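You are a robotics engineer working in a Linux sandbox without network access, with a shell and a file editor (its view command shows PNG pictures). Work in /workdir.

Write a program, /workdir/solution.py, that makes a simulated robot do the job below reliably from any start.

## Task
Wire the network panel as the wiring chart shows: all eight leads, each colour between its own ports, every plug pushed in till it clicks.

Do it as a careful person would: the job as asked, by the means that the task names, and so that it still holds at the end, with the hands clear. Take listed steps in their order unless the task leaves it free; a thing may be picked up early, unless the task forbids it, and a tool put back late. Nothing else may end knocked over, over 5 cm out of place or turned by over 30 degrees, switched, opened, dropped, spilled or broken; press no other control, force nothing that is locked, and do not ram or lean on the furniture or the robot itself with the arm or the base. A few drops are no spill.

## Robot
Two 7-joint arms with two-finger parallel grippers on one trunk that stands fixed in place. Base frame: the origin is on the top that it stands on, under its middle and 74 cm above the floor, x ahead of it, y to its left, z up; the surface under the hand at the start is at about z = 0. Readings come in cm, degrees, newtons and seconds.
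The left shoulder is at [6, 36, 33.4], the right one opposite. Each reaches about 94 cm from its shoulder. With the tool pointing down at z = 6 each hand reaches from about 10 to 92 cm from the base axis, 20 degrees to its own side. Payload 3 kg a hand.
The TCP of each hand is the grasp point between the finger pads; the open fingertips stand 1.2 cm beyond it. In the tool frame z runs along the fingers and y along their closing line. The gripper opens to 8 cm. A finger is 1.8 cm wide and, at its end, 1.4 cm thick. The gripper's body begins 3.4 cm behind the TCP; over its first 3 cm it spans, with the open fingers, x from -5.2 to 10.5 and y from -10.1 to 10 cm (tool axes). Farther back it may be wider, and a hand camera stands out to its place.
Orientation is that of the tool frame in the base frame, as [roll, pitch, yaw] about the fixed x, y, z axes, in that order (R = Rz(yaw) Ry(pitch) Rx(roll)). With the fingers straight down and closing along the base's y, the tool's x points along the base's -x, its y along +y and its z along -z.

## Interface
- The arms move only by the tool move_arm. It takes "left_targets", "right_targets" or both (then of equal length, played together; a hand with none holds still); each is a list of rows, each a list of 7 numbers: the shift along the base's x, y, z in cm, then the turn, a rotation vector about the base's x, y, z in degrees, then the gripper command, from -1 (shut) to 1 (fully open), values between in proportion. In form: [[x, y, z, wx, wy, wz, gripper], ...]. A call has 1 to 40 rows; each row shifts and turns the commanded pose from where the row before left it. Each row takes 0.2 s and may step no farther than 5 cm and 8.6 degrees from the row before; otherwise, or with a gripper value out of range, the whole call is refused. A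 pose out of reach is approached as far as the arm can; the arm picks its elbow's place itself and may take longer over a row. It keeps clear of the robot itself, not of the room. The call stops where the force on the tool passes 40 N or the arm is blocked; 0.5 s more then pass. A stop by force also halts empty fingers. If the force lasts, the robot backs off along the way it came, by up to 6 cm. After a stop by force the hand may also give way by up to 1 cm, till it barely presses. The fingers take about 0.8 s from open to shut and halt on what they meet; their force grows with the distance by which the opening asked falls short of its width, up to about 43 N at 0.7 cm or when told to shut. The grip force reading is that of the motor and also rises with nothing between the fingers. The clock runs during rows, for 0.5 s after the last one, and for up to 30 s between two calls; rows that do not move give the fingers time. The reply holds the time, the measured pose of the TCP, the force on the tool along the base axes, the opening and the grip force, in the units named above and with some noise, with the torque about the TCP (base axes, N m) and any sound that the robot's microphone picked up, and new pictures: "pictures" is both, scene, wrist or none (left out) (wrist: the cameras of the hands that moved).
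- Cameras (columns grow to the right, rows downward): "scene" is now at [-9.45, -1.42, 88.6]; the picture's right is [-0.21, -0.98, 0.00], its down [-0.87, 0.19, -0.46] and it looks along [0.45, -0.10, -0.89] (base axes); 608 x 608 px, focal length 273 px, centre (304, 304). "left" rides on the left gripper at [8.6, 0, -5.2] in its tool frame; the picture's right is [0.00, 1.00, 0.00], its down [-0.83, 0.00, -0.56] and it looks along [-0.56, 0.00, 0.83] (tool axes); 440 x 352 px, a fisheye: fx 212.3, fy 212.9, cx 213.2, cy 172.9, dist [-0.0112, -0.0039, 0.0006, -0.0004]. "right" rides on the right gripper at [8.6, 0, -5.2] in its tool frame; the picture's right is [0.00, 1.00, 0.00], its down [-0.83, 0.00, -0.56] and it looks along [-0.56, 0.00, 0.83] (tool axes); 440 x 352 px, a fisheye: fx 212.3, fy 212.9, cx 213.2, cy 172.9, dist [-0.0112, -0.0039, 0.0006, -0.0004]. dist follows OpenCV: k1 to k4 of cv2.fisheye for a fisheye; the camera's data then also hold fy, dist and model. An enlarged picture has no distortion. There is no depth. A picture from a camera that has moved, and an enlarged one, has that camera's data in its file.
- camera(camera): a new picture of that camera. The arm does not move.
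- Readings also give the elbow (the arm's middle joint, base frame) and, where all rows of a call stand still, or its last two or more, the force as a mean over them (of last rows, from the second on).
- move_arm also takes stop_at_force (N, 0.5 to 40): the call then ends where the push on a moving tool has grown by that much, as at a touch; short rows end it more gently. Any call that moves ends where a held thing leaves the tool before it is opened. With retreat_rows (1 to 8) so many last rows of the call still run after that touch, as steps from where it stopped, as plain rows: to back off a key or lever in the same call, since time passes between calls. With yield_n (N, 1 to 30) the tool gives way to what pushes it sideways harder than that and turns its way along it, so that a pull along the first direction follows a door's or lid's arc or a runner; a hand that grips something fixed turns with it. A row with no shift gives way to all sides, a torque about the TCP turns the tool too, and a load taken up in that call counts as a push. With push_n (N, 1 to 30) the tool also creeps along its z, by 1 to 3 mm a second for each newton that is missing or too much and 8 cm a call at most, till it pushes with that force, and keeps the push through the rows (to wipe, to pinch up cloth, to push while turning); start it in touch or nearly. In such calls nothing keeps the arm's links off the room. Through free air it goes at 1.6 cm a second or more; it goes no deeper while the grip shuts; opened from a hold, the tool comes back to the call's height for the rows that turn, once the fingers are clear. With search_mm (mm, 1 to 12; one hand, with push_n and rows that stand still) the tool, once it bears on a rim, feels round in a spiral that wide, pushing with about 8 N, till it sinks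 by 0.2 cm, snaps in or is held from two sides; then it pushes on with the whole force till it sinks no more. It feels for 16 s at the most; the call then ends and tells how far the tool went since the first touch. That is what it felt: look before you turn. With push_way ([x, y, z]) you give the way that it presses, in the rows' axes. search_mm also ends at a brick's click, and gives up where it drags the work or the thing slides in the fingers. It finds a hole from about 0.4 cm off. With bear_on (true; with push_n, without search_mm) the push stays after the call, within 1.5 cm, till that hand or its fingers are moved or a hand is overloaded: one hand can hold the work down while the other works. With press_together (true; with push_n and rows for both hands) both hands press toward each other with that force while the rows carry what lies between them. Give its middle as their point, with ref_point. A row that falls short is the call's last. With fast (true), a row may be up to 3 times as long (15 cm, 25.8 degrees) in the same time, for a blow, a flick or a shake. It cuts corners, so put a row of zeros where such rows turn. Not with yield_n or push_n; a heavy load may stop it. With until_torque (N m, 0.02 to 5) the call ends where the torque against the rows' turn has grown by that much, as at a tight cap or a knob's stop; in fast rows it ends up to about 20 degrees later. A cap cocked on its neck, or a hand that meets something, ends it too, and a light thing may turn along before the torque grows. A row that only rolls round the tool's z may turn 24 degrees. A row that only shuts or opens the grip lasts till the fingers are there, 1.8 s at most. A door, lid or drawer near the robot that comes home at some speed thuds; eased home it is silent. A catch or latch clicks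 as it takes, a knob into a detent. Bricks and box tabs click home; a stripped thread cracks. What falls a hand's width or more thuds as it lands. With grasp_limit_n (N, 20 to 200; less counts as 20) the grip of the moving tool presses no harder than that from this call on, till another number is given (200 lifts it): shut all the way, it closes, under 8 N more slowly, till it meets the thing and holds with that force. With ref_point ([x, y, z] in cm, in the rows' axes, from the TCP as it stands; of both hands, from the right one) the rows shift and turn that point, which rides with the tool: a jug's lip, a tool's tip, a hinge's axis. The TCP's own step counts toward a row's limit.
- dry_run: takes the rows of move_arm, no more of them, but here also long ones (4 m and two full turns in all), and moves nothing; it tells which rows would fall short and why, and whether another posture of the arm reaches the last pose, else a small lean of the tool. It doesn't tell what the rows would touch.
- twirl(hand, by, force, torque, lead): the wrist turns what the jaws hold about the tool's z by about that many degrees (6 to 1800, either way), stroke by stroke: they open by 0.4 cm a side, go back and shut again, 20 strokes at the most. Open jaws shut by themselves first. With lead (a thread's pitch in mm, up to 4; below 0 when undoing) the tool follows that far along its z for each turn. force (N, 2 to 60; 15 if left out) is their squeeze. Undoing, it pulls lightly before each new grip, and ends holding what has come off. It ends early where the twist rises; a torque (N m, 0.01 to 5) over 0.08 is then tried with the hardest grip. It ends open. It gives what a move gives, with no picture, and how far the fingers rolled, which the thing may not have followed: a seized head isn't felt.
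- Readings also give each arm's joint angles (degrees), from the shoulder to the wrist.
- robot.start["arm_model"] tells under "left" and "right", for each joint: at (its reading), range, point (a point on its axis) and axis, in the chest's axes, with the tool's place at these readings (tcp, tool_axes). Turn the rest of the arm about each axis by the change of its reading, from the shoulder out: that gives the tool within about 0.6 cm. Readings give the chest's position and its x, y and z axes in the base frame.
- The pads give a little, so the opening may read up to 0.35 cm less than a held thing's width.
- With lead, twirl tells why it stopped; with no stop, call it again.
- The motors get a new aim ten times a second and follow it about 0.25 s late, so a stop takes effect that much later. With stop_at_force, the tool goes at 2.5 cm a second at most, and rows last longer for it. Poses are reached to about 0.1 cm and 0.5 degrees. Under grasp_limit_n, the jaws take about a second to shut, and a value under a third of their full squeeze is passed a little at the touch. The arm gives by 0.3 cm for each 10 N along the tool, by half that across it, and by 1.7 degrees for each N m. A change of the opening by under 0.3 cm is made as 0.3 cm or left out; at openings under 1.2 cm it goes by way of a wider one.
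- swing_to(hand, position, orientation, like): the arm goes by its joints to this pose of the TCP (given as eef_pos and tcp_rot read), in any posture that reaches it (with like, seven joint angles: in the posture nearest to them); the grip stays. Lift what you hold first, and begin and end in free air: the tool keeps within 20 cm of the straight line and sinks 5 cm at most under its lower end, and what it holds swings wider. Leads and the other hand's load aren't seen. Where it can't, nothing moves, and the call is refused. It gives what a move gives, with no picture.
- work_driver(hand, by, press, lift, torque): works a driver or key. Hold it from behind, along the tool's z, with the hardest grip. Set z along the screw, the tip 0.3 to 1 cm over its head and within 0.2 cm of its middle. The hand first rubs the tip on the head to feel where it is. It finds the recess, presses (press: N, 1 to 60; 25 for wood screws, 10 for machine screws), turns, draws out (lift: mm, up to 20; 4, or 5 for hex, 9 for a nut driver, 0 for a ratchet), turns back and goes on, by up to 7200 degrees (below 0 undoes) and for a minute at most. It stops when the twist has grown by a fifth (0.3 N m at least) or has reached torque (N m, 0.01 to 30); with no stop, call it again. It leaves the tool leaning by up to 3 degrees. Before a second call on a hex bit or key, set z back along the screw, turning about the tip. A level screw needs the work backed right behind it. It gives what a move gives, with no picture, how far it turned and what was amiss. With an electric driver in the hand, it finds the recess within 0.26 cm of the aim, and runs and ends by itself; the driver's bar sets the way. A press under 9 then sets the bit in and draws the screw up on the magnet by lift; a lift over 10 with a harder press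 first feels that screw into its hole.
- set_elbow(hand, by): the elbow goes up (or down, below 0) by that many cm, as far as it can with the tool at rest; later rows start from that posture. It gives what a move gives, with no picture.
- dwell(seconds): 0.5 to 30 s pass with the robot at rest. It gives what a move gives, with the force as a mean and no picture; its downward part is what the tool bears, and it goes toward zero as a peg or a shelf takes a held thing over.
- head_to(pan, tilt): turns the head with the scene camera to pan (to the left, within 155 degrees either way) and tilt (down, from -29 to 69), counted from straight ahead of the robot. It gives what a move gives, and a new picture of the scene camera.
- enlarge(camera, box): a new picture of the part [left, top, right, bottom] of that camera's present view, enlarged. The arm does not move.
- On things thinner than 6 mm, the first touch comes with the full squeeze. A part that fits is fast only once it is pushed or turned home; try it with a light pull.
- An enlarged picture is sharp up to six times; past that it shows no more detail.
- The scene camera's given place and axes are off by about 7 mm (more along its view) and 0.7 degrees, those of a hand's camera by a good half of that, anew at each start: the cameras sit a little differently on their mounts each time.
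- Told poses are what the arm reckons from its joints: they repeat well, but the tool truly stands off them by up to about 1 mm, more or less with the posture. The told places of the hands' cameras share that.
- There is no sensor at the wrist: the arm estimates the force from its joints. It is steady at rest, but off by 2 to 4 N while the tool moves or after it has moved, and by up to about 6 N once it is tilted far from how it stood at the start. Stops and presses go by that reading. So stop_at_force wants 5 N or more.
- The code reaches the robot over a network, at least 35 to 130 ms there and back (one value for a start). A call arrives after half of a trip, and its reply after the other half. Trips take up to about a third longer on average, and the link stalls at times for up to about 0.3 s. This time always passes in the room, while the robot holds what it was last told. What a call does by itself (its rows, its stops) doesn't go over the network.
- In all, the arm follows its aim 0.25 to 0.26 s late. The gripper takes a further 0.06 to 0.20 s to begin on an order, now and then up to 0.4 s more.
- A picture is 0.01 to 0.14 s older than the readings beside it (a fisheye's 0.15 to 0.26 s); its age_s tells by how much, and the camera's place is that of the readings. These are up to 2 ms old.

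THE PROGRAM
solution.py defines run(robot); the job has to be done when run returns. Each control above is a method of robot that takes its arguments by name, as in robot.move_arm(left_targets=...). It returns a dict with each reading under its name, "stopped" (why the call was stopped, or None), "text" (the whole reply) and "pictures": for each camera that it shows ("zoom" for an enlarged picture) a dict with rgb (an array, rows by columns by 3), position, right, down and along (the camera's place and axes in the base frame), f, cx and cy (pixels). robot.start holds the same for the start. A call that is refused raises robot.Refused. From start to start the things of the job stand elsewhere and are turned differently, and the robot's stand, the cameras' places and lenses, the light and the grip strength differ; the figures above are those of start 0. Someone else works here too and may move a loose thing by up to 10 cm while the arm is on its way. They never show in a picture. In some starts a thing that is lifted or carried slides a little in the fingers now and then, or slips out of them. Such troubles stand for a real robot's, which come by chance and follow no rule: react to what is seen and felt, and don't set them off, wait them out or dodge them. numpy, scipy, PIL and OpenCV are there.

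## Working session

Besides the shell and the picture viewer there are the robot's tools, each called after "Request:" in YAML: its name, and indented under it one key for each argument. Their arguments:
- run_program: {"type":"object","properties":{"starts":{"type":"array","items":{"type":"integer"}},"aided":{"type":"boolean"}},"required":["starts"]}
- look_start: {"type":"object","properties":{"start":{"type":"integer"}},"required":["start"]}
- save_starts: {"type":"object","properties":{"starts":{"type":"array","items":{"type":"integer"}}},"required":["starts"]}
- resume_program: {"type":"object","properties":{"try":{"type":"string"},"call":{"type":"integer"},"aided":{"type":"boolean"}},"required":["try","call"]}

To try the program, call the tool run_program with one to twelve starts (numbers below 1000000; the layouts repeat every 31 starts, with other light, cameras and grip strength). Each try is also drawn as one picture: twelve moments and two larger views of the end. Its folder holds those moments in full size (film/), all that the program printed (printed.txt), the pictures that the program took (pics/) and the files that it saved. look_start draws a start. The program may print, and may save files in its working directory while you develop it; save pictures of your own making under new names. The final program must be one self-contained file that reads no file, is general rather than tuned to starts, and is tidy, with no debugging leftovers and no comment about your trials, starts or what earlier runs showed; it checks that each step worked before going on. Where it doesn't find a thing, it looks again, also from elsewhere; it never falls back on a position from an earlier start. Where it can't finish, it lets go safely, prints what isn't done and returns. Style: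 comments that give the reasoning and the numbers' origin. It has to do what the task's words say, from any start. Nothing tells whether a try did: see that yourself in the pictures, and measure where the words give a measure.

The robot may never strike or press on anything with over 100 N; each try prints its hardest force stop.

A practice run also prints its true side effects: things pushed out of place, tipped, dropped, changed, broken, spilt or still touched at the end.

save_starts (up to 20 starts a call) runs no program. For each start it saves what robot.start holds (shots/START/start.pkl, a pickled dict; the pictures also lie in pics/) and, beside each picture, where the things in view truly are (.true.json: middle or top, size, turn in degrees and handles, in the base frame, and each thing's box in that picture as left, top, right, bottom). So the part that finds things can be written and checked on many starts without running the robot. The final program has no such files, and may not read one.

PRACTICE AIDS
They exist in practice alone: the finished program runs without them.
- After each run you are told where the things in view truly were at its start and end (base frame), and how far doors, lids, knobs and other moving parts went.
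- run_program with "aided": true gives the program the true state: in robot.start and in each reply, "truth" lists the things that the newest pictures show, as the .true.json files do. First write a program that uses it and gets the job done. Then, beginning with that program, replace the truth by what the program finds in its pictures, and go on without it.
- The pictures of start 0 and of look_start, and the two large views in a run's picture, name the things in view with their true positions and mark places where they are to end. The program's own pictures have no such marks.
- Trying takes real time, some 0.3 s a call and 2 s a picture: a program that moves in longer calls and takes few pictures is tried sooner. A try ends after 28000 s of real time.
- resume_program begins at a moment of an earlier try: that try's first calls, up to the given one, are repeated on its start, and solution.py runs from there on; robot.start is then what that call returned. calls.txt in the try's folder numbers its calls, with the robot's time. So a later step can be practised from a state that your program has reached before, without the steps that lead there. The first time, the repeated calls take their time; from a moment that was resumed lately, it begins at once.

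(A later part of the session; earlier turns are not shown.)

```bash
cd /workdir; sed -n 1,420p solution.py
```

```text
"""Wires the network panel as its chart shows.

The scene camera finds the panel, whose ports then serve to calibrate all three cameras. Each
lead in turn is picked off the table and handed over in the air till either hand holds one of
its plugs by the sides; each plug is pressed into its port till it is heard to click. Every
grip is checked by its width and by a look, and a step that fails is tried anew from whatever
the hands then hold.

Lengths are in cm, angles in degrees. The sizes of panel, plugs, chart and hand are
measured from the cameras' pictures; where things stand is found anew in each run.
"""
import itertools

import cv2
import numpy as np
from scipy.optimize import least_squares
from scipy.spatial.transform import Rotation

HANDS = ("left", "right")
SIDE = {"left": 1, "right": -1}
OTHER = {"left": "right", "right": "left"}
SHOULDER = {"left": np.array([6, 36, 33.4]), "right": np.array([6, -36, 33.4])}
UP = np.array([0.0, 0.0, 1.0])

# The panel, in its own frame: origin at the router's POWER port, u toward the
# rear, v to the left.
TOP = 3.4  # height of the devices' tops, which the ports are flush with
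PORTS = {
    "MODEM LAN": (11.2, 16.5, "lan"), "MODEM POWER": (11.2, 12.7, "power"),
    "SUPPLY A": (11.2, 5.4, "power"), "SUPPLY B": (11.2, 1.8, "power"),
    "SUPPLY C": (11.2, -1.8, "power"), "SUPPLY D": (11.2, -5.4, "power"),
    "DOORBELL POWER": (11.2, -12.7, "power"), "DOORBELL LAN": (11.2, -16.5, "lan"),
    "THERMOSTAT USB": (0, 14.8, "usb"), "ROUTER USB": (0, 6.8, "usb"),
    "ROUTER WAN": (0, 3.4, "lan"), "ROUTER POWER": (0, 0, "power"),
    "ROUTER LAN 1": (0, -3.4, "lan"), "ROUTER LAN 2": (0, -6.8, "lan"),
    "LOCK HUB POWER": (0, -12.9, "power"), "LOCK HUB LAN": (0, -16.7, "lan"),
}
# The devices' tops: u from, u to, v from, v to, brightness (1 is white).
DEVICES = [(6.0, 14.1, 10.3, 18.9, 0.15), (6.0, 14.1, -7.9, 7.9, 0.5), (6.0, 14.1, -18.9, -10.3, 1.0),
           (-5.0, 3.0, 10.7, 18.9, 1.0), (-5.0, 3.0, -8.9, 8.9, 0.15), (-5.0, 3.0, -18.9, -10.7, 0.25)]


# ---------------------------------------------------------------- geometry

def turn(vector):
    """The rotation matrix of a rotation vector in degrees."""
    return cv2.Rodrigues(np.radians(np.asarray(vector, float)))[0]


def turn_between(a, b):
    """The rotation vector in degrees, about the base's axes, that takes frame a to frame b."""
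    return np.degrees(Rotation.from_matrix(b @ a.T).as_rotvec())


def about_z(degrees):
    return turn([0, 0, degrees])


def unit(v):
    return v / np.linalg.norm(v)


def wrap(degrees, period=360):
    return (degrees + period / 2) % period - period / 2


def heading_of(v):
    return np.degrees(np.arctan2(v[1], v[0]))


def tool_frame(heading, lean=0.0):
    """Fingers down, the camera on the side of `heading`, the wrist leaning that way by `lean`."""
    return about_z(heading) @ turn([0, lean, 0]) @ np.diag([1.0, -1.0, -1.0])


def camera_side(pose):
    """The level direction in which a hand's camera stands out."""
    return unit(np.cross(UP, pose.R[:, 1]))


def bearing(hand, point):
    """The heading from a hand's shoulder to a point."""
    return heading_of(point - SHOULDER[hand])


def wrist_turn(hand, pose):
    """How far a hand's camera is turned outward from its arm; the last joint allows -29 to 299 degrees."""
    return wrap(SIDE[hand] * (heading_of(camera_side(pose)) - bearing(hand, pose.p)) - 135) + 135


class Pose:
    """A rigid frame: origin p, axes in the columns of R."""

    def __init__(self, p, R):
        self.p, self.R = np.array(p, float), np.array(R, float)

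    def __matmul__(self, other):
        return Pose(self.p + self.R @ other.p, self.R @ other.R)

    def inverse(self):
        return Pose(-self.R.T @ self.p, self.R.T)

    def outward(self, points):
        return np.asarray(points, float) @ self.R.T + self.p

    def inward(self, points):
        return (np.asarray(points, float) - self.p) @ self.R

    def shifted(self, by):
        return Pose(self.p + by, self.R)

    def nudged(self, x):
        """Shifted by x[:3] and turned by x[3:] (degrees), both in its own axes."""
        return self @ Pose(x[:3], turn(x[3:6]))


class View:
    """An undistorted picture and the camera that took it."""

    def __init__(self, picture, gains=1.0):
        self.rgb = np.uint8(np.minimum(picture["rgb"] * gains + 0.5, 255))
        self.f, self.centre = picture["f"], np.array([picture["cx"], picture["cy"]], float)
        self.camera = self.told = camera_of(picture)

    def project(self, points):
        q = self.camera.inward(points)
        return self.centre + self.f * q[..., :2] / np.maximum(q[..., 2:], 1e-3)

    def ray(self, pixel):
        return unit(self.camera.R @ np.append((pixel - self.centre) / self.f, 1.0))

    def holds(self, pixels, margin=0):
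        return ((pixels >= margin) & (pixels <= np.array(self.rgb.shape[1::-1]) - 1 - margin)).all(-1)

    def sample(self, image, points):
        uv = self.project(points).astype(np.float32)
        return cv2.remap(image, uv[..., 0], uv[..., 1], cv2.INTER_LINEAR, borderMode=cv2.BORDER_CONSTANT)


def camera_of(picture):
    axes = np.column_stack([picture["right"], picture["down"], picture["along"]])
    return Pose(picture["position"], Rotation.from_matrix(axes).as_matrix())


def level_grid(frame, u_range, v_range, per_cm):
    """Points on a frame's u-v plane, laid out as the pixels of a picture (rows: u, columns: v)."""
    u, v = (np.arange(round(a * per_cm), round(b * per_cm) + 1) / per_cm for a, b in (u_range, v_range))
    u, v = np.meshgrid(u, v, indexing="ij")
    return frame.outward(np.dstack([u, v, 0 * u]))


# ---------------------------------------------------------------- the robot

class Trouble(Exception):
    """A step did not work; what to do next follows from what the hands still hold."""


def eased(rows):
    """The rows with each shift spread over a second: a hanging lead's period, so that it is not set swinging."""
    out = np.pad(np.array(rows), ((2, 2), (0, 0)))
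    out[:, :3] = np.column_stack([np.convolve(shifts, np.ones(5) / 5) for shifts in np.array(rows).T[:3]])
    out[:, 6] = rows[0][6]
    return out.tolist()


class Rig:
    """The robot, with absolute poses and calibrated hand cameras."""

    def __init__(self, robot):
        self.robot, self.reply = robot, robot.start
        pictures = robot.start["pictures"]
        self.lens = {name: pictures[name] for name in HANDS + ("scene",)}
        self.mount = {h: self.pose(h).inverse() @ camera_of(pictures[h]) for h in HANDS}
        self.camera_error = {name: np.zeros(6) for name in self.lens}
        self.gains = {name: np.ones(3) for name in self.lens}  # of red, green and blue, to undo the colour cast
        self.opening = {h: 8 for h in HANDS}  # as last commanded
        self.aim = {h: self.pose(h) for h in HANDS}  # likewise: rows count from there, not from the reading
        self.sounds = []

    def pose(self, hand):
        angles = self.reply[hand + "_tcp_rot"]
        return Pose(self.reply[hand + "_eef_pos"], Rotation.from_euler("xyz", angles, degrees=True).as_matrix())

    def width(self, hand):
        return self.reply[hand + "_opening"]

    def call(self, control, **arguments):
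        try:
            reply = getattr(self.robot, control)(**arguments)
        except self.robot.Refused as refusal:
            raise Trouble(f"{control} was refused: {refusal}") from refusal
        self.reply = {**self.reply, **reply}
        self.sounds += [line for line in reply["text"].splitlines() if line.startswith("heard")]
        return reply

    def rows(self, paths, step=4.5, turn_step=8.0):
        """Rows of move_arm that lead the hands through their lists of poses, in step with each other."""
        rows = {h: [] for h in paths}
        at = dict(self.aim)
        for k in range(max(map(len, paths.values()))):
            goals = [path[min(k, len(path) - 1)] for path in paths.values()]
            legs = {h: np.append(g.p - at[h].p, turn_between(at[h].R, g.R)) for h, g in zip(paths, goals)}
            count = 1 + int(max(max(np.linalg.norm(d[:3]) / step, np.linalg.norm(d[3:]) / turn_step)
                                for d in legs.values()))
            for h, goal in zip(paths, goals):
                rows[h] += [[*map(float, legs[h] / count), self.opening[h] / 4 - 1]] * count
                at[h] = goal
        return rows

    def still(self, hand, count):
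        return [[0.0] * 6 + [self.opening[hand] / 4 - 1]] * count

    def move(self, paths, step=4.5, gently=False, **options):
        """Plays the paths; tells whether the hands arrived."""
        rows = {h: (eased(r) if gently else r) + self.still(h, 1) for h, r in self.rows(paths, step).items()}
        for first in range(0, len(next(iter(rows.values()))), 40):
            reply = self.call("move_arm", **{h + "_targets": r[first:first + 40] for h, r in rows.items()}, **options)
            if reply["stopped"] or "out of reach" in reply["text"]:
                self.aim.update({h: self.pose(h) for h in paths})
                return False
        for hand, (*_, goal) in paths.items():
            # A press or a stop leaves the commanded pose up to 1 cm off the measured one, which shows
            # in the next move's miss. A small miss is mostly friction, and is only partly believed.
            now, share = self.pose(hand), 0.3 if self.is_at(hand, goal, 0.25, 1.2) else 1
            self.aim[hand] = Pose(goal.p + share * (now.p - goal.p), turn(share * turn_between(goal.R, now.R)) @ goal.R)
        return all(self.is_at(h, path[-1], 1.6, 6) for h, path in paths.items())

    def is_at(self, hand, goal, cm=1.2, degrees=4):
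        now = self.pose(hand)
        return np.linalg.norm(now.p - goal.p) < cm and np.linalg.norm(turn_between(now.R, goal.R)) < degrees

    def reaches(self, paths):
        rows = self.rows(paths, step=400, turn_step=179)
        return "short" not in self.call("dry_run", **{h + "_targets": r for h, r in rows.items()})["text"]

    def is_contorted(self, hand):
        """The arm picks its own posture, and with use winds up its shoulder or flips its wrist."""
        _, _, shoulder, _, forearm, wrist, _ = self.reply[hand + "_joint angles"]
        return abs(shoulder) > 50 or abs(forearm) > 90 or wrist < 10

    def is_flipped(self, hand):
        """A wrist that is bent over backward soon meets its stops, and no swing rights it while the hand holds a thing."""
        _, _, _, _, forearm, wrist, _ = self.reply[hand + "_joint angles"]
        return abs(forearm) > 110 and wrist < 0

    def raise_elbow(self, hand):
        """An elbow that has sunk to one side would wind up the shoulder as the arm stretches."""
        if 25 < abs(self.reply[hand + "_joint angles"][2]) < 100:
            self.call("set_elbow", hand=hand, by=25)

    def swing(self, hand, pose):
        """Goes by the joints to a pose, in the plain posture: the elbow up, between shoulder and hand."""
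        like = [-SIDE[hand] * bearing(hand, pose.p), 0, 0, 120, 0, 60, np.clip(wrist_turn(hand, pose) - 180, -205, 115)]
        angles = Rotation.from_matrix(pose.R).as_euler("xyz", degrees=True)
        try:
            self.call("swing_to", hand=hand, position=pose.p.tolist(), orientation=angles.tolist(),
                      like=[*map(float, like)])
        except Trouble:  # nothing has moved; the caller goes by where the hand is
            return
        self.aim[hand] = self.pose(hand)

    def grip(self, hand, opening):
        self.opening[hand] = min(opening, 8)
        self.call("move_arm", **{hand + "_targets": self.still(hand, 3)})
        return self.width(hand)

    def rattle(self, hand):
        """Jerks the hand up and down: 7 cm in a row's 0.2 s is about as hard as gravity pulls."""
        rows = [[0, 0, way * 7, 0, 0, 0, self.opening[hand] / 4 - 1] for way in (1, -1) * 4]
        if self.call("move_arm", **{hand + "_targets": rows + self.still(hand, 3)}, fast=True)["stopped"]:
            self.aim[hand] = self.pose(hand)
            raise Trouble(self.reply["stopped"])

    def press(self, hand, way, force, rows, **options):
        self.call("move_arm", **{hand + "_targets": self.still(hand, rows)},
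                  push_n=force, push_way=[float(c) for c in way], **options)
        self.aim[hand] = self.pose(hand)

    def turn_head(self, pan, tilt):
        self.lens["scene"] = self.call("head_to", pan=pan, tilt=tilt)["pictures"]["scene"]

    def look(self, name, point, radius):
        """An enlarged picture of the ball of that radius around a point."""
        lens = self.lens[name]
        camera = camera_of(lens) if name == "scene" else self.pose(name) @ self.mount[name]
        q = camera.nudged(self.camera_error[name]).inward(point)
        if name == "scene":
            offset, half = q[:2] / q[2], radius / q[2]
        else:  # a fisheye's picture is proportional to the angle off its axis
            off_axis = max(np.hypot(q[0], q[1]), 1e-6)
            offset = q[:2] / off_axis * np.arctan2(off_axis, q[2])
            half = np.arctan(radius / np.linalg.norm(q))
        size = np.array(lens["rgb"].shape[1::-1])
        half = min(half * lens["f"], size.min() / 2)
        middle = np.clip([lens["cx"], lens["cy"]] + offset * lens["f"], half, size - half)
        box = [int(round(c)) for c in (*(middle - half), *(middle + half))]
        view = View(self.call("enlarge", camera=name, box=box)["pictures"]["zoom"], self.gains[name])
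        view.camera = view.told.nudged(self.camera_error[name])
        return view

    def heard(self, sound):
        """How often the microphone has picked up that sound."""
        return sum(line.count(sound) for line in self.sounds)

    def aimed_at(self, hand, point, distance, R):
        """The hand's pose, turned as R, that has the point on its camera's axis."""
        return Pose(point - R @ self.mount[hand].outward([0, 0, distance]), R)


# ---------------------------------------------------------------- finding the panel

PORT_PX = 25  # pixels to the cm at which ports are matched


def find_panel(view):
    """The panel's frame, good to about a centimetre, by the pattern of its light and dark devices."""
    per_cm, middle = 3, np.array([4.5, 0, 0])
    grid = level_grid(Pose([0, 0, TOP], np.eye(3)), (0, 75), (-60, 60), per_cm)
    rgb = view.sample(view.rgb, grid).astype(np.float32)
    # Two channels: log brightness, and redness, which sets the wooden table apart.
    seen = np.dstack([np.log(rgb.mean(2) + 20), 5 * (rgb[..., 0] - rgb[..., 2]) / (rgb.sum(2) + 30)])
    best_score, best = 0.5, None
    for yaw in range(-30, 31):
        u, v, _ = level_grid(Pose(middle, about_z(-yaw)), (-16, 16), (-24, 24), per_cm).transpose(2, 0, 1)
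        pattern = np.full(u.shape + (2,), (np.log(112), 1.0), np.float32)
        for u0, u1, v0, v1, brightness in [(-6.5, 14.3, -19.4, 19.4, 0.65)] + DEVICES:
            pattern[(u > u0) & (u < u1) & (v > v0) & (v < v1)] = (np.log(230 * brightness + 20), 0)
        _, score, _, (column, row) = cv2.minMaxLoc(cv2.matchTemplate(seen, pattern, cv2.TM_CCOEFF_NORMED))
        if score > best_score:
            centre = grid[row + 16 * per_cm, column + 24 * per_cm]
            best_score, best = score, Pose(centre - about_z(yaw) @ middle, about_z(yaw))
    return best


def colour_gains(views, panel):
    """Gains for red, green and blue that make the supply's top, which is grey, look grey."""
    grid = level_grid(panel, (7, 13), (-7, 7), 3)
    pixels = np.vstack([view.sample(view.rgb, grid)[view.holds(view.project(grid), 2)] for view in views])
    if len(pixels) == 0:
        return np.ones(3)
    shares = np.median((pixels + 1.0) / (pixels + 1.0).mean(1, keepdims=True), axis=0)
    return 1 / shares


def port_frame(panel, name):
    return panel @ Pose([*PORTS[name][:2], 0], np.eye(3))


def port_pattern(kind):
    """A port's two bright outlines, and a mask of the dark frame that they bound."""
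    u, v, _ = level_grid(Pose(np.zeros(3), np.eye(3)), (-1.2, 1.2), (-1.2, 1.2), PORT_PX).transpose(2, 0, 1)

    def box(along_u, along_v):
        return np.maximum(abs(u) - along_u / 2, abs(v) - along_v / 2)
    outer = box(1.8, 2.1)
    inner = {"lan": box(1.05, 1.4), "usb": box(0.68, 1.45), "power": np.hypot(u, v) - 0.38}[kind]
    lines = np.exp(-(outer / 0.07) ** 2) + np.exp(-(inner / 0.07) ** 2)
    return lines.astype(np.float32), ((outer < 0.06) & (inner > -0.06)).astype(np.float32)


def port_scores(view, panel, name, reach):
    """How well a port's pattern fits at each shift within `reach` of where the panel's frame puts it."""
    frame, span = port_frame(panel, name), (-1.2 - reach, 1.2 + reach)
    if not view.holds(view.project(level_grid(frame, (-1, 1), (-1, 1), 1))).all():
        return None
    patch = view.sample(cv2.cvtColor(view.rgb, cv2.COLOR_RGB2GRAY), level_grid(frame, span, span, PORT_PX))
    lines, mask = port_pattern(PORTS[name][2])
    scores = cv2.matchTemplate(patch.astype(np.float32), lines, cv2.TM_CCOEFF_NORMED, mask=mask)
    return np.where(abs(scores) <= 1, scores, 0)


def find_port(view, panel, name, reach):
    """The pixel of a port's middle, or None."""
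    scores = port_scores(view, panel, name, reach)
    if scores is None:
        return None
    _, best, _, (j, i) = cv2.minMaxLoc(scores)
    if best < 0.55 or not (0 < i < len(scores) - 1 and 0 < j < len(scores) - 1):
        return None

    def summit(a, b, c):
        return 0.5 * (a - c) / (a - 2 * b + c - 1e-9)
    peak = np.array([i + summit(*scores[i - 1:i + 2, j]), j + summit(*scores[i, j - 1:j + 2])])
    return view.project(port_frame(panel, name).outward([*(peak - (len(scores) - 1) / 2) / PORT_PX, 0]))


def recentre(views, panel):
    """Shifts the panel's frame to where all its ports fit at once; the scene camera is off by up to 3 cm."""
    maps = [port_scores(view, panel, name, 4.4) for view in views for name in PORTS]
    slack = np.ones((PORT_PX, PORT_PX))  # the hand camera is not yet calibrated either
    votes = [cv2.dilate(np.maximum(m - 0.4, 0), slack) for m in maps if m is not None]
    if not votes:
        return panel
    total = cv2.GaussianBlur(sum(votes), (0, 0), PORT_PX / 4)
    j, i = cv2.minMaxLoc(total)[3]
    return panel @ Pose([*(np.array([i, j]) - (len(total) - 1) / 2) / PORT_PX, 0], np.eye(3))


def adjust(views, panel):
    """The camera's error on its mount and the panel's frame that explain the ports in all views.

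    Returns them with the number of ports that agree to 0.1 cm. The priors are the
    stated errors of the mount (0.4 cm, 0.4 degrees) against 0.03 cm for a sighting."""
    x, panel = np.zeros(10), recentre(views, panel)

    def apply(x):
        for view in views:
            view.camera = view.told.nudged(x[:6])
        return panel.nudged([*x[6:9], 0, 0, x[9]])

    def misses(x):
        frame = apply(x)
        out = []
        for view, name, pixel in sightings:
            point = port_frame(frame, name).p
            out += list((view.project(point) - pixel) / view.f * np.linalg.norm(point - view.camera.p))
        return np.concatenate([out, x[:6] * 0.03 / 0.4, [x[8] * 0.3], x[[6, 7, 9]] * 0.003])

    for reach in (1.6, 0.8, 0.4):
        frame = apply(x)
```

```bash
cd /workdir; sed -n 1130,1662p solution.py
```

```text
        hands = sorted(HANDS, key=lambda h: -SIDE[h] * (spot.p[1] - self.panel[h].p[1]))
        for hand, skew, lean in itertools.product(hands, skews, (0, -25, 25)):
            tool = self.from_above(spot, kind, lean, skew)
            if (-15 < wrist_turn(hand, tool) < 285 and elbow_room(hand, tool) > 32
                    and self.has_room_on_table(tool, gape(kind, skew), 1.0)
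                    and self.rig.reaches({hand: self.approach(hand, tool) + [tool]})):
                return hand, lean, skew
        return None

    def grip_lying(self, spot, kind, hand, lean, skew):
        """Looks again from close by, where a lead that was moved meanwhile is missed, and grips."""
        rig = self.rig
        self.failed.append(spot.p[:2])  # until it has worked
        rig.opening[hand] = gape(kind, skew)
        self.go({hand: self.approach(hand, self.from_above(spot, kind, lean, skew))})
        view, period = rig.look(hand, spot.p, 7), 360 if kind else 180

        def turned(other):
            return wrap(heading_of(other.R[:, 0]) - heading_of(spot.R[:, 0]), period)
        found = [(score - 0.05 * np.linalg.norm(other.p - spot.p), other)
                 for score, _, other in self.spots(view, kind, spot.p, 3.5, 10) if score > 0.5 and abs(turned(other)) < 50]
        if not found:
            raise Trouble("it does not lie where it seemed to")
        closer = max(found, key=lambda f: f[0])[1]
        tool = self.from_above(Pose(closer.p, about_z(turned(closer)) @ spot.R), kind, lean, skew)
        if not self.has_room_on_table(tool, rig.opening[hand], 0.5):
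            raise Trouble("there is no room to grip it")
        self.go({hand: [raised(tool, 9), raised(tool, 4.2)]})
        rig.move({hand: [tool]}, step=0.25, stop_at_force=10)  # slowly, since a stop takes effect 0.25 s late
        if rig.pose(hand).p[2] > tool.p[2] + 1.3:  # any less, and the lead may lie as high, on another
            raise Trouble("the fingers came down on something")
        width = rig.grip(hand, 0)
        held = kind and min((k for k in PLUGS if k.startswith(kind)), key=lambda k: abs(gripped_width(k) - width))
        if kind and abs(gripped_width(held) - width) > 0.2:
            held = None  # a plug that is wedged askew can still be laid down anew
        if not is_cord(width) and not 0.9 < width < 2.1:  # anything between is two cords
            raise Trouble(f"the fingers closed to {width} cm")
        self.holds[hand] = Hold(held, width, level=lean)
        self.failed.clear()

    def lying_plugs(self, views):
        """The plugs of the lead's colour that these views show, the one to be preferred first."""
        plugs = [found for view, middle, half in views for found in self.spots(view, KIND[self.colour], middle, half, 6)]
        least = max([0.5] + [0.7 * score for score, _, _ in plugs])

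        def merit(found):
            # By preference a plug with room beside it; the far one, from which the lead peels
            # off toward the robot; and one on the left, which clears the ground under the stage.
            score, crowded, spot = found
            shunned = any(np.linalg.norm(spot.p - place) < 10 for place in self.shunned)
            return score - 0.6 * crowded + 0.008 * spot.p[0] + 0.003 * spot.p[1] - 0.5 * shunned
        return [spot for score, _, spot in sorted(plugs, key=merit, reverse=True) if score >= least]

    def pick(self):
        """Grips a plug of the lead or, where none can be gripped, its cord."""
        kind, views, plugs = KIND[self.colour], [], []
        self.park(HANDS)
        # The table on either side of the panel; then the strips that the arms can hide, through their own cameras.
        for looks in ([("scene", [40, self.panel[hand].p[1] + 35 * SIDE[hand], 0], 30) for hand in HANDS],
                      [(hand, [x, 50 * SIDE[hand], 0], 18) for hand in HANDS for x in (29, 53)]):
            views += [(self.rig.look(camera, middle, half - 1), middle, half) for camera, middle, half in looks]
            seen = self.lying_plugs(views[-len(looks):])
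            for skews, spot in itertools.product([(0,), (15, -15, 30, -30)], seen):
                way = self.way_to(spot, kind, skews)
                if way:
                    return self.grip_lying(spot, kind, *way)
            plugs += seen

        def cord_merit(found):  # a clear stretch close to a plug is surest to belong to the loose lead
            score, crowded, spot = found
            return score - crowded - 0.03 * min([15] + [abs(np.linalg.norm(spot.p - plug.p) - 7) for plug in plugs])
        cords = [found for view, middle, half in views for found in self.spots(view, None, middle, half, 6)]
        for _, _, spot in sorted(cords, key=cord_merit, reverse=True)[:12]:
            for either_way in (spot, spot.nudged([0, 0, 0, 0, 0, 180])):
                way = self.way_to(either_way, None, (0,))
                if way:
                    return self.grip_lying(either_way, None, *way)
        self.failed.clear()
        raise Trouble("no part of the lead lies where it can be gripped")

    def lift(self, hand):
        """Lifts the lead till it hangs free."""
        rig, hold = self.rig, self.holds[hand]
        now = rig.pose(hand)
        off_table = hold.grip is None and now.p[2] < 8
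        top = raised(leaning(now, 0 if off_table else 12), CARRY)
        paths = [[raised(now, 8), raised(now, 20), top]]
        if off_table:
            # With the plug's tip turned up, a lead that lies across this one slides off it.
            # Drawn back as it rises, it peels off the table instead of dragging over the others.
            tipped = leaning(now, max(hold.level - 35, -35))
            paths = [[raised(now, 5), raised(pose, 13).shifted(2 * back), raised(pose, 30).shifted(6 * back),
                      top.shifted(8 * back)]
                     for back in (-camera_side(now) * (hold.kind is not None), 0) for pose in (tipped, now)] + paths
        path = next((path for path in paths if rig.reaches({hand: path})), paths[-1])
        if not rig.move({hand: path}, gently=True) and rig.reply["stopped"]:
            raise Trouble(rig.reply["stopped"])
        if rig.is_contorted(hand) or not rig.is_at(hand, path[-1]):
            upright = Pose(top.p, tool_frame(90 * SIDE[hand], 12))
            rig.swing(hand, upright if 34 < elbow_room(hand, upright) < 68 else raised(PARK[hand], CARRY))
        if rig.is_flipped(hand):
            raise Trouble("the wrist is bent over backward")
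        if off_table:
            self.shed(hand)

    def shed(self, hand):
        """Shakes off any lead that lay twisted round the held one, 16 cm beside the panel so that it lands on the table."""
        aside = Pose([45, self.panel[hand].p[1] + 42 * SIDE[hand], CARRY], tool_frame(90 * SIDE[hand], 12))
        self.go({hand: [halfway(hand, self.rig.aim[hand], aside), aside]}, gently=True)
        self.rig.rattle(hand)

    def lay_out(self, hand):
        """Lays the held lead down beside the panel, drawn out to its length: a slack cord would stand in an arch."""
        rig, s, level = self.rig, SIDE[hand], max(self.holds[hand].level, -40)
        start = np.array([40, self.panel[hand].p[1] + 27 * s, self.table])
        for heading in s * np.linspace(self.random.uniform(42, 58), 75, 4):  # outward as far as the chart demands
            path = [Pose(start + about_z(heading) @ [on, 0, height], tool_frame(heading, share * level))
                    for on, height, share in ((0, 36, 0), (0, 31, 0), (14, 21, 0.5), (23, 8, 1), (27, 3.2, 1))]
            if all(self.is_clear(pose, 2) for pose in path):
                break
        self.lift(hand)
        self.go({hand: [halfway(hand, rig.aim[hand], raised(path[0], CARRY))] + path[:2]}, gently=True)
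        self.go({hand: path[2:]}, step=2.5)
        del self.holds[hand]
        rig.grip(hand, 3)

    # ------------------------------------------------------------ changing hands

    def set_stage(self, jitter):
        """Leads change hands left of the panel, where one that falls lands on the table; the right arm reaches y = 31."""
        corner = self.chart.outward([0, CHART_HALF_WIDTH, 0])
        self.stage = np.array([min(45, corner[0] + 1), min(self.panel["left"].p[1] + 35, 31), self.table])
        self.stage += jitter * self.random.uniform([-3, -2, 0], [0.5, 1, 2.5])

    def staged(self, hand, outward, height, lean, swing=0):
        """A pose at the stage, that far out on the hand's own side, with its camera facing outward."""
        heading = 90 * SIDE[hand] + swing
        return Pose(self.stage + about_z(heading) @ [outward, 0, height], tool_frame(heading, lean))

    def dangling(self, hand, swing=0):
        """The pose from which the lead's free plug hangs over the stage, with the whole lead swung round by that much.

        The cord arches out of the held plug and hangs 5 to 7 cm beside it."""
        hold = self.holds[hand]
        outward, drop, lean = (5.2, 20.8, 49 + hold.level) if hold.grip else (6.5, 24, max(15 + hold.level, 0))
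        return self.staged(hand, outward, HANG[OTHER[hand]] + drop, lean, swing)

    def swinging(self, hand, before, after):
        return [self.dangling(hand, swing) for swing in np.linspace(before, after, 2 + abs(after - before) // 30)]

    def shake(self, holder):
        """Makes the hanging plug follow a swing of the lead: at rest, it stays as it was till it is tugged."""
        pose = self.rig.aim[holder]
        self.go({holder: [pose.shifted(2 * UP), pose]})

    def dangle(self, holder, swing):
        """Lets the lead hang over the stage, and brings the other hand near."""
        rig, hand = self.rig, OTHER[holder]
        paths = {holder: self.swinging(holder, 0, swing)}
        rig.opening[hand] = 8
        if np.linalg.norm((rig.pose(hand).p - self.stage)[:2]) > 16:
            ready = self.staged(hand, 17, 30, 15)
            paths[hand] = [halfway(hand, rig.aim[hand], ready), ready]
            if not rig.is_at(holder, paths[holder][0], 15, 80) or rig.is_contorted(holder):
                self.lift(holder)
                high = leaning(paths[holder][0], 12).shifted((17 - HANG[hand]) * UP)
                paths[holder][:0] = [halfway(holder, rig.aim[holder], high), high]
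        self.go(paths, gently=True)
        if swing:
            self.shake(holder)

    def station(self, hand, swing, lean):
        """A pose from which to look at the hanging plug, clear of the other hand. Closer than 24 cm it meets the cord."""
        R, point = tool_frame(90 * SIDE[hand] + swing, lean), self.stage + (HANG[hand] + 5) * UP
        poses = [self.rig.aimed_at(hand, point, distance, R) for distance in range(24, 36)]
        return next((pose for pose in poses if gap_between(pose, self.rig.aim[OTHER[hand]]) > 3.5), poses[-1])

    def see_hanging(self, hand):
        """The frame of the plug that hangs over the stage, and the course of its cord."""
        rig, kind = self.rig, KIND[self.colour]
        middle, doubtful = self.stage + (HANG[hand] + 3) * UP, []
        for again in range(3):
            rig.call("dwell", seconds=2)  # the views agree only once the plug has stopped swinging
            sights = []
            for swing, lean in STATIONS[hand]:
                rig.move({hand: [self.station(hand, swing + again * self.random.uniform(-3, 3), lean)]})
                sights.append(Sight(rig.look(hand, middle + 2 * UP, 10), self.colour, kind))
            for located in locate_plugs(sights, middle):
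                fits = [fit_plug(sights, located.nudged([0, 0, 0, 0, 0, twist]))
                        for twist in ((0,) if kind == "power" else range(0, 180, 30))]
                plug, body, _, moved = max(fits, key=lambda fit: fit[1] + fit[2])
                # A plug at rest fits to 0.55 or more, anything else to 0.35 at most. Against
                # a poor background a plug fits less well, but then in the same place twice.
                if body > 0.5 and moved < 0.1 or body > 0.4 and any(np.linalg.norm(plug.p - p) < 0.25 for p in doubtful):
                    return plug, trace_cord(sights, plug)
                if body > 0.4:
                    doubtful.append(plug.p)
                    break
        raise Trouble("no plug was seen hanging still")

    def best_swing(self, hand, plug, cord, swing):
        """The swing of the lead at which its plug is best to be gripped; a change has to be worth another look."""
        def cost(other):
            turned = Pose(self.stage, about_z(other - swing)) @ Pose(-self.stage, np.eye(3))
            holder = self.dangling(OTHER[hand], other)
            awkward = plan_grips(hand, self.seats[hand][0], turned @ plug, turned.outward(cord), holder, self.missed)[0][0]
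            return awkward + 0.6 * (other != swing) + abs(other - swing) / 120 + abs(other) / 180
        if cost(swing) < 1.2:
            return swing
        for other in sorted(range(-60, 61, 15), key=cost):
            if other == swing or self.rig.reaches({OTHER[hand]: self.swinging(OTHER[hand], swing, other)}):
                return other

    def take_hanging(self, hand):
        """Lets the other hand dangle the lead over the stage, and grips the plug that hangs down."""
        rig, holder, kind = self.rig, OTHER[hand], self.seats[hand][0]
        # The two plugs of a lead at rest face the same way: to be gripped by other sides, one has to be swung round.
        swing = 60 * SIDE[holder] * ((self.holds[holder].kind == "lan across") != (kind == "lan across"))
        self.dangle(holder, swing)
        plug, cord = self.see_hanging(hand)
        better = self.best_swing(hand, plug, cord, swing)
        if better != swing:
            self.go({holder: self.swinging(holder, swing, better)}, step=2, gently=True)
            self.shake(holder)
            plug, cord = self.see_hanging(hand)
        rise, path, hold = self.choose_grip(hand, plug, cord)
        if rise > 0.3:
            self.go({holder: [rig.aim[holder].shifted(rise * UP)] * 8}, step=1, gently=True)
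        self.missed.append(path[-1].inward(cord + rise * UP))  # until it has worked
        self.go({hand: path[:1]})
        self.go({hand: path[1:] + path[-1:]}, step=1.7)
        hold.width = rig.grip(hand, 0)
        if abs(hold.width - gripped_width(hold.kind)) > 0.12:
            rig.grip(hand, 8)
            self.go({hand: path[1::-1]}, step=3)
            raise Trouble(f"the fingers closed to {hold.width} cm")
        self.holds[hand] = hold
        self.go(self.pairing(hand, path[-1], rig.aim[holder]))
        if not hold.fit_to_plug:
            raise Trouble("the plug could only be gripped askew")
        try:
            self.check_grip(hand, 0.68)
            self.missed.pop()
        finally:
            short_by = hold.grip.inward([0, 0, 0])[0] - GRIP.inward([0, 0, 0])[0]
            self.reach_on[hand] = np.clip(self.reach_on[hand] + 0.35 * short_by, -0.15, 0.45)

    def pairing(self, hand, taking, holding):
        """The paths that bring both hands side by side, from where one has just taken the hanging plug."""
< truncated lines 250-254 >
...low, self.staged(hand, 7, 26, 20)],
                holder: [aside, aside, self.staged(holder, 7, 26, 20)]}

    def choose_grip(self, hand, plug, cord):
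        """The best grip that the arms can make: how far the lead has to be raised for it, the hand's path and its hold."""
        holder = self.rig.aim[OTHER[hand]]
        for awkward, path, hold in plan_grips(hand, self.seats[hand][0], plug, cord, holder, self.missed):
            on = (path[-1] @ hold.grip).R[:, 0] * -self.reach_on[hand]
            lowest = path[-1].outward(HAND_POINTS)[:, 2].min()  # the hand reaches far below a tilted plug
            least = max(HANG[hand] - 3 - lowest, 0)
            for rise in least + np.arange(5) if awkward < 14 else ():
                poses, up = [pose.shifted(on + rise * UP) for pose in path], holder.shifted(rise * UP)
                if all(self.is_clear(pose, 0.5) for pose in poses):
                    after = self.pairing(hand, poses[-1], up)
                    if self.rig.reaches({hand: poses + after[hand], OTHER[hand]: [up] * len(poses) + after[OTHER[hand]]}):
                        return rise, poses, hold
                    break
        raise Trouble("the plug hangs so that it cannot be gripped")

    def check_grip(self, hand, least, slack=0.0):
        """Measures how the plug sits in the fingers, where it may have slid.

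        Returns how well it was seen: about 0.8, but under 0.65 where the plug has swivelled."""
        hold, tool = self.holds[hand], self.rig.pose(hand)
        view = self.rig.look(hand, (tool @ GRIP).outward([0, 0, -1.1]), 3.4)
        plug, quality = fit_held(Sight(view, self.colour, hold.kind), tool @ GRIP)
        hold.grip = tool.inverse() @ plug
        off_axis, _, behind = hold.grip.inward([0, 0, 0])
        # The fingertips, 1.5 cm below the TCP, must stay over the panel till the plug is home.
        # Held by its very end or edge, a plug swivels in the fingers under the push.
        beyond = [1.6 + behind, -2.85 - behind, -0.4 - off_axis, off_axis - (0.75 if hold.kind == "power" else 0.95)]
        if quality < least or max(beyond) > slack:
            hold.fit_to_plug = False
            raise Trouble("the plug sits badly in the fingers")
        return quality

    def hand_over(self, hand):
        """Leaves the lead to the other hand, letting go where the plug has hardly any way to fall."""
        rig, holder = self.rig, OTHER[hand]
        low = self.staged(hand, 4, HANG[hand] + 4, 40)
        rig.move({hand: [raised(rig.pose(hand), 24), self.staged(hand, 7, 26, 20), low],
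                  holder: [raised(rig.pose(holder), 24), self.staged(holder, 7, 26, 20), self.dangling(holder)]})
        del self.holds[hand]  # also where an arm got stuck: only an empty one can be swung out of that
        rig.grip(hand, 8)
        self.go({hand: [self.staged(hand, 13, HANG[hand] + 8, 35)]})

    # ------------------------------------------------------------ plugging in

    def choose_seat(self, hand, port):
        """How the hand is to hold its plug, and its heading at the port.

        It turns outward close to the chart, and where its wrist would stand beyond the arm's reach of 80 cm."""
        kind, s = PORTS[port][2], SIDE[hand]
        ways = {"usb": [(kind, 0)], "lan": [(kind, 0), ("lan across", 90 * s)], "power": [(kind, 0), (kind, 55 * s)]}
        ways, frame = ways[kind][:2 if PORTS[port][0] else 1], port_frame(self.panel[hand], port)
        tools = [frame @ Pose(np.zeros(3), tool_frame(heading)) @ GRIP.inverse() for _, heading in ways]
        fitting = (way for way, tool in zip(ways, tools) if self.is_clear(tool, 1.0) and elbow_room(hand, tool) < 78.5)
        return next(fitting, ways[-1])

    def seat(self, hand):
        """The frame of the hand's plug when it is home."""
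        return port_frame(self.panel[hand], self.ports[hand]) @ Pose(np.zeros(3), tool_frame(self.seats[hand][1]))

    def over_port(self, hand, height, tilt=0):
        """The hand's pose that has its plug's tip that high over the port, tilted about the tip."""
        hold = self.holds[hand]
        tip = Pose([0, 0, PLUGS[hold.kind][1][2]], np.eye(3))
        return self.seat(hand).nudged([0, 0, -height, 0, tilt, 0]) @ tip.inverse() @ hold.grip.inverse()

    def depth(self, hand):
        return self.over_port(hand, 0).p[2] - self.rig.pose(hand).p[2]

    def waiting(self, hand):
        """Where a hand waits with its end, 15 cm from the other's port: the cord's 26 cm let it stay over the arches."""
        panel = self.panel[hand]
        point = self.seat(OTHER[hand]).p + panel.R @ [0, 15 * SIDE[hand], OVER_CORDS + 3]
        return with_elbow_room(hand, Pose(point, panel.R @ tool_frame(90 * SIDE[hand], 20)))

    def carrying(self, hand):
        """The paths that take one hand over its port, with the other beside it."""
        hover, wait = self.over_port(hand, 4), self.waiting(OTHER[hand])
        high = with_elbow_room(hand, Pose(hover.p + 13 * UP, tool_frame(90 * SIDE[hand], 20)))
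        return {hand: [high, self.over_port(hand, OVER_CORDS + 1), hover],
                OTHER[hand]: [wait.shifted(7 * UP), wait.shifted(2 * UP), wait]}

    def first_to_plug(self):
        """Front ports come first, and of two in a row the outer: there the arm has least room to wait.

        Where the hands have swapped ports, the inner one comes first, so that the arms never cross."""
        u, v = ({hand: PORTS[self.ports[hand]][k] for hand in HANDS} for k in (0, 1))
        order = sorted(HANDS, key=lambda h: (u[h], -abs(v[h])) if v["left"] > v["right"] else abs(v[h]))
        return next((hand for hand in order if self.rig.reaches(self.carrying(hand))), order[0])

    def aim_at_port(self, hand):
        """Corrects the panel's frame by where the hand's camera sees the port: a pull on a lead can shift the panel."""
        panel, port = self.panel[hand], self.seat(hand).p
        view = self.rig.look(hand, port, 3.5)
        pixel = find_port(view, panel, self.ports[hand], 1.0)
        if pixel is not None:
            ray = view.ray(pixel)
            self.panel[hand] = panel.shifted(view.camera.p + ray * (port[2] - view.camera.p[2]) / ray[2] - port)
        elif self.follow_panel() and np.linalg.norm(self.seat(hand).p - port) > 0.5:
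            raise Trouble("the panel has moved")

    def plug_in(self, hand):
        rig, length = self.rig, PLUGS[self.holds[hand].kind][1][2]
        quality, depths = 0, {}
        # A plug jams when it leans by over 2 degrees, and its lean in the fingers is what the camera sees least
        # well. The closer the tilt that is tried comes to the right one, the deeper the plug gets.
        for _ in range(6):
            deepest = max(depths, key=depths.get, default=0)
            tilt = min((t for t in range(-9, 10, 3) if t not in depths), key=lambda t: (abs(t - deepest), abs(t)))
            quality = self.check_grip(hand, max(quality - 0.12, 0.66), slack=0.15)  # two looks differ by that much
            self.aim_at_port(hand)
            self.go({hand: [self.over_port(hand, 1.2, tilt), self.over_port(hand, 0.25, tilt)]}, step=1.5)
            snaps = rig.heard("snap")
            rig.press(hand, -UP, 20, 8, yield_n=3)  # yielding, the tip follows the port's chamfer
            if rig.heard("snap") == snaps and self.depth(hand) < 0.4:
                rig.press(hand, -UP, 20, 4, search_mm=4)
            if rig.heard("snap") == snaps and self.depth(hand) > 0.2:
                rig.press(hand, -UP, 28, 8, yield_n=3)
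            depths[tilt] = self.depth(hand)
            if rig.heard("snap") > snaps and depths[tilt] > length - 0.5:
                self.seated.add(self.ports[hand])
                return self.let_go(hand)
            self.go({hand: [rig.pose(hand).shifted(2 * UP), self.over_port(hand, 4)]}, step=1.2)
        self.holds[hand].fit_to_plug = False
        raise Trouble(f"the plug did not click into {self.ports[hand]}")

    def let_go(self, hand):
        self.rig.grip(hand, self.holds.pop(hand).width + 0.7)  # the next plug may stand 3.4 cm away
        # Straight up at first, or a finger rakes that plug's cord. The press has left the commanded pose 1.2 cm deep.
        self.rig.move({hand: [self.rig.pose(hand).shifted(2.8 * UP)]})
        self.park([hand])

    def unplug(self, hand):
        """Takes the plugged-in end out again, so that the lead can hang and its other end be gripped anew."""
        rig, other, kind = self.rig, OTHER[hand], self.seats[hand][0]
        tool = self.seat(hand) @ GRIP.inverse()
        self.park([h for h in HANDS if h not in self.holds])
        rig.opening[hand] = gripped_width(kind) + 0.9
        above = raised(backed(tool, 9), TRAVEL)
        path = [PARK[hand], halfway(hand, PARK[hand], above), above, backed(tool, 9), backed(tool, 3)]
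        escort = [raised(rig.pose(other), TOP + OVER_CORDS + 3), self.waiting(other)]
        self.go({hand: path, other: escort} if other in self.holds else {hand: path})
        self.go({hand: [tool]}, step=1)
        width = rig.grip(hand, 0)
        self.seated.discard(self.ports[hand])
        if abs(width - gripped_width(kind)) > 0.2:
            raise Trouble(f"there is no plug in {self.ports[hand]}")
        self.holds[hand], self.pops = Hold(kind, width, GRIP, fit_to_plug=True), self.pops + 1
        self.go({hand: [tool.shifted(3 * UP)]}, step=0.7)

    # ------------------------------------------------------------ one lead, and all

    def next_step(self):
        to_plug = [hand for hand in HANDS if self.ports[hand] not in self.seated]
        unfit = [hand for hand, hold in self.holds.items() if not hold.fit_to_plug]
        if len(to_plug) == 1:
            hand = to_plug[0]
            if hand in self.holds and hand not in unfit:
                high = self.over_port(hand, OVER_CORDS)
                self.go({hand: [raised(self.rig.pose(hand), high.p[2]), high, self.over_port(hand, 4)]}, step=3)
                self.plug_in(hand)
            else:
                self.unplug(OTHER[hand])
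        elif len(self.holds) == 2 and unfit:
            self.hand_over(min(unfit, key=lambda h: self.holds[h].kind is not None))
        elif len(self.holds) == 2:
            for hand in HANDS:
                self.rig.raise_elbow(hand)
            hand = self.first_to_plug()
            self.go(self.carrying(hand))
            self.plug_in(hand)
        elif self.holds:
            (holder, hold), = self.holds.items()
            if hold.kind:
                self.take_hanging(OTHER[holder])
            else:
                self.lay_out(holder)
        else:
            self.pick()

    def recover(self, trouble):
        """After trouble: notes what has slipped out of the fingers, and clears away the hands that hold nothing."""
        rig = self.rig
        print(f"{self.colour} lead: {trouble}")
        rig.call("dwell", seconds=0.8)  # for the fingers to shut
        for hand, hold in list(self.holds.items()):
            if is_cord(rig.width(hand)):
                self.holds[hand] = Hold(None, rig.width(hand), level=0)
            elif abs(rig.width(hand) - hold.width) > 0.35:
                del self.holds[hand]
        for hand in HANDS:
            if len(self.holds) == 2 and rig.is_flipped(hand):  # it leaves the lead to the other hand
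                del self.holds[hand]
        empty = [hand for hand in HANDS if hand not in self.holds]
        for hand in empty:
            if rig.opening[hand] == 0:
                rig.grip(hand, rig.width(hand) + 1.3)
        self.park(empty)
        self.follow_panel()
        self.set_stage(jitter=1)

    def put_down(self):
        """Empties the hands without letting the lead fall."""
        if self.seated.intersection(self.ports.values()):
            for hand in list(self.holds):
                self.let_go(hand)
        if len(self.holds) == 2:
            self.hand_over(min(HANDS, key=lambda h: self.holds[h].fit_to_plug))
        for hand in list(self.holds):
            self.park([OTHER[hand]])
            self.lay_out(hand)
            self.shunned.append(self.rig.pose(hand).p)

    def give_up(self):
        """Empties the hands in any case: if the lead cannot be laid out, it is lowered where it is."""
        try:
            self.put_down()
        except Trouble as trouble:
            self.recover(trouble)
        if self.holds:
            poses = {hand: self.rig.pose(hand) for hand in self.holds}
            drop = min(pose.p[2] - 5 - self.ground(pose.p, 10) for pose in poses.values())
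            self.rig.move({hand: [pose.shifted(-max(drop, 0) * UP)] for hand, pose in poses.items()}, stop_at_force=10)
        for hand in list(self.holds):
            self.let_go(hand)

    def has_time(self):
        return self.rig.reply["clock"] < MOST_SECONDS

    def wire(self, colour, *ports):
        """Plugs in both ends of a lead, or gives up; the hands end empty."""
        self.colour, self.failed, self.missed = colour, [], []
        # Each hand takes the port on its side, unless that lies too close to its shoulder.
        for order in (-1, 1):
            self.ports = dict(zip(HANDS, sorted(ports, key=lambda name: order * PORTS[name][1])))
            self.seats = {hand: self.choose_seat(hand, self.ports[hand]) for hand in HANDS}
            if all(elbow_room(hand, self.seat(hand) @ GRIP.inverse()) > 30.5 for hand in HANDS if not self.seats[hand][1]):
                break
        self.set_stage(jitter=0)
        troubles = when_picked = 0
        # A plug that has come out would do so again from the same grip; laid down and picked anew, the lead changes ends.
        afresh = bool(self.seated.intersection(ports))
        while not self.seated.issuperset(ports) and troubles < MOST_TROUBLES and self.has_time():
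            if not self.holds:
                when_picked = troubles
            try:
                if self.holds and (afresh or troubles - when_picked >= 4):
                    afresh = False
                    self.put_down()
                else:
                    self.next_step()
            except Trouble as trouble:
                troubles += 1
                self.recover(trouble)
        self.give_up()

    def wire_all(self):
        rounds = dict.fromkeys(CHART, 0)
        while self.has_time():
            to_do = [lead for lead in CHART if not self.seated.issuperset(lead[1:]) and rounds[lead] < MOST_ROUNDS]
            if not to_do:
                break
            rounds[to_do[0]] += 1
            self.wire(*to_do[0])
            self.inspect()


def run(robot):
    job = Wiring(robot)
    try:
        job.survey()
        job.wire_all()
    except Trouble as trouble:
        print(trouble)
        job.give_up()
    missing = [name for name in PORTS if name not in job.seated]
    print("not plugged in: " + ", ".join(missing) if missing else "all eight leads are plugged in")
```

```bash
cd /workdir; ls runs/060_start324; cat runs/060_start324/printed.txt; tail -5 runs/060_start324/calls.txt; wc -l runs/060_start324/calls.txt; grep -n -i "heard\|push_n" runs/060_start324/calls.txt | cut -c1-260 | head -60
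```

```text
calls.txt
film
film.png
pics
printed.txt
solution.py
black lead: the fingers closed to 0.0 cm
black lead: the plug sits badly in the fingers
all eight leads are plugged in
634 1032.3 s move_arm
635 1038.1 s move_arm
636 1042.9 s swing_to
637 1043.0 s enlarge
638 1043.1 s enlarge
638 runs/060_start324/calls.txt
```

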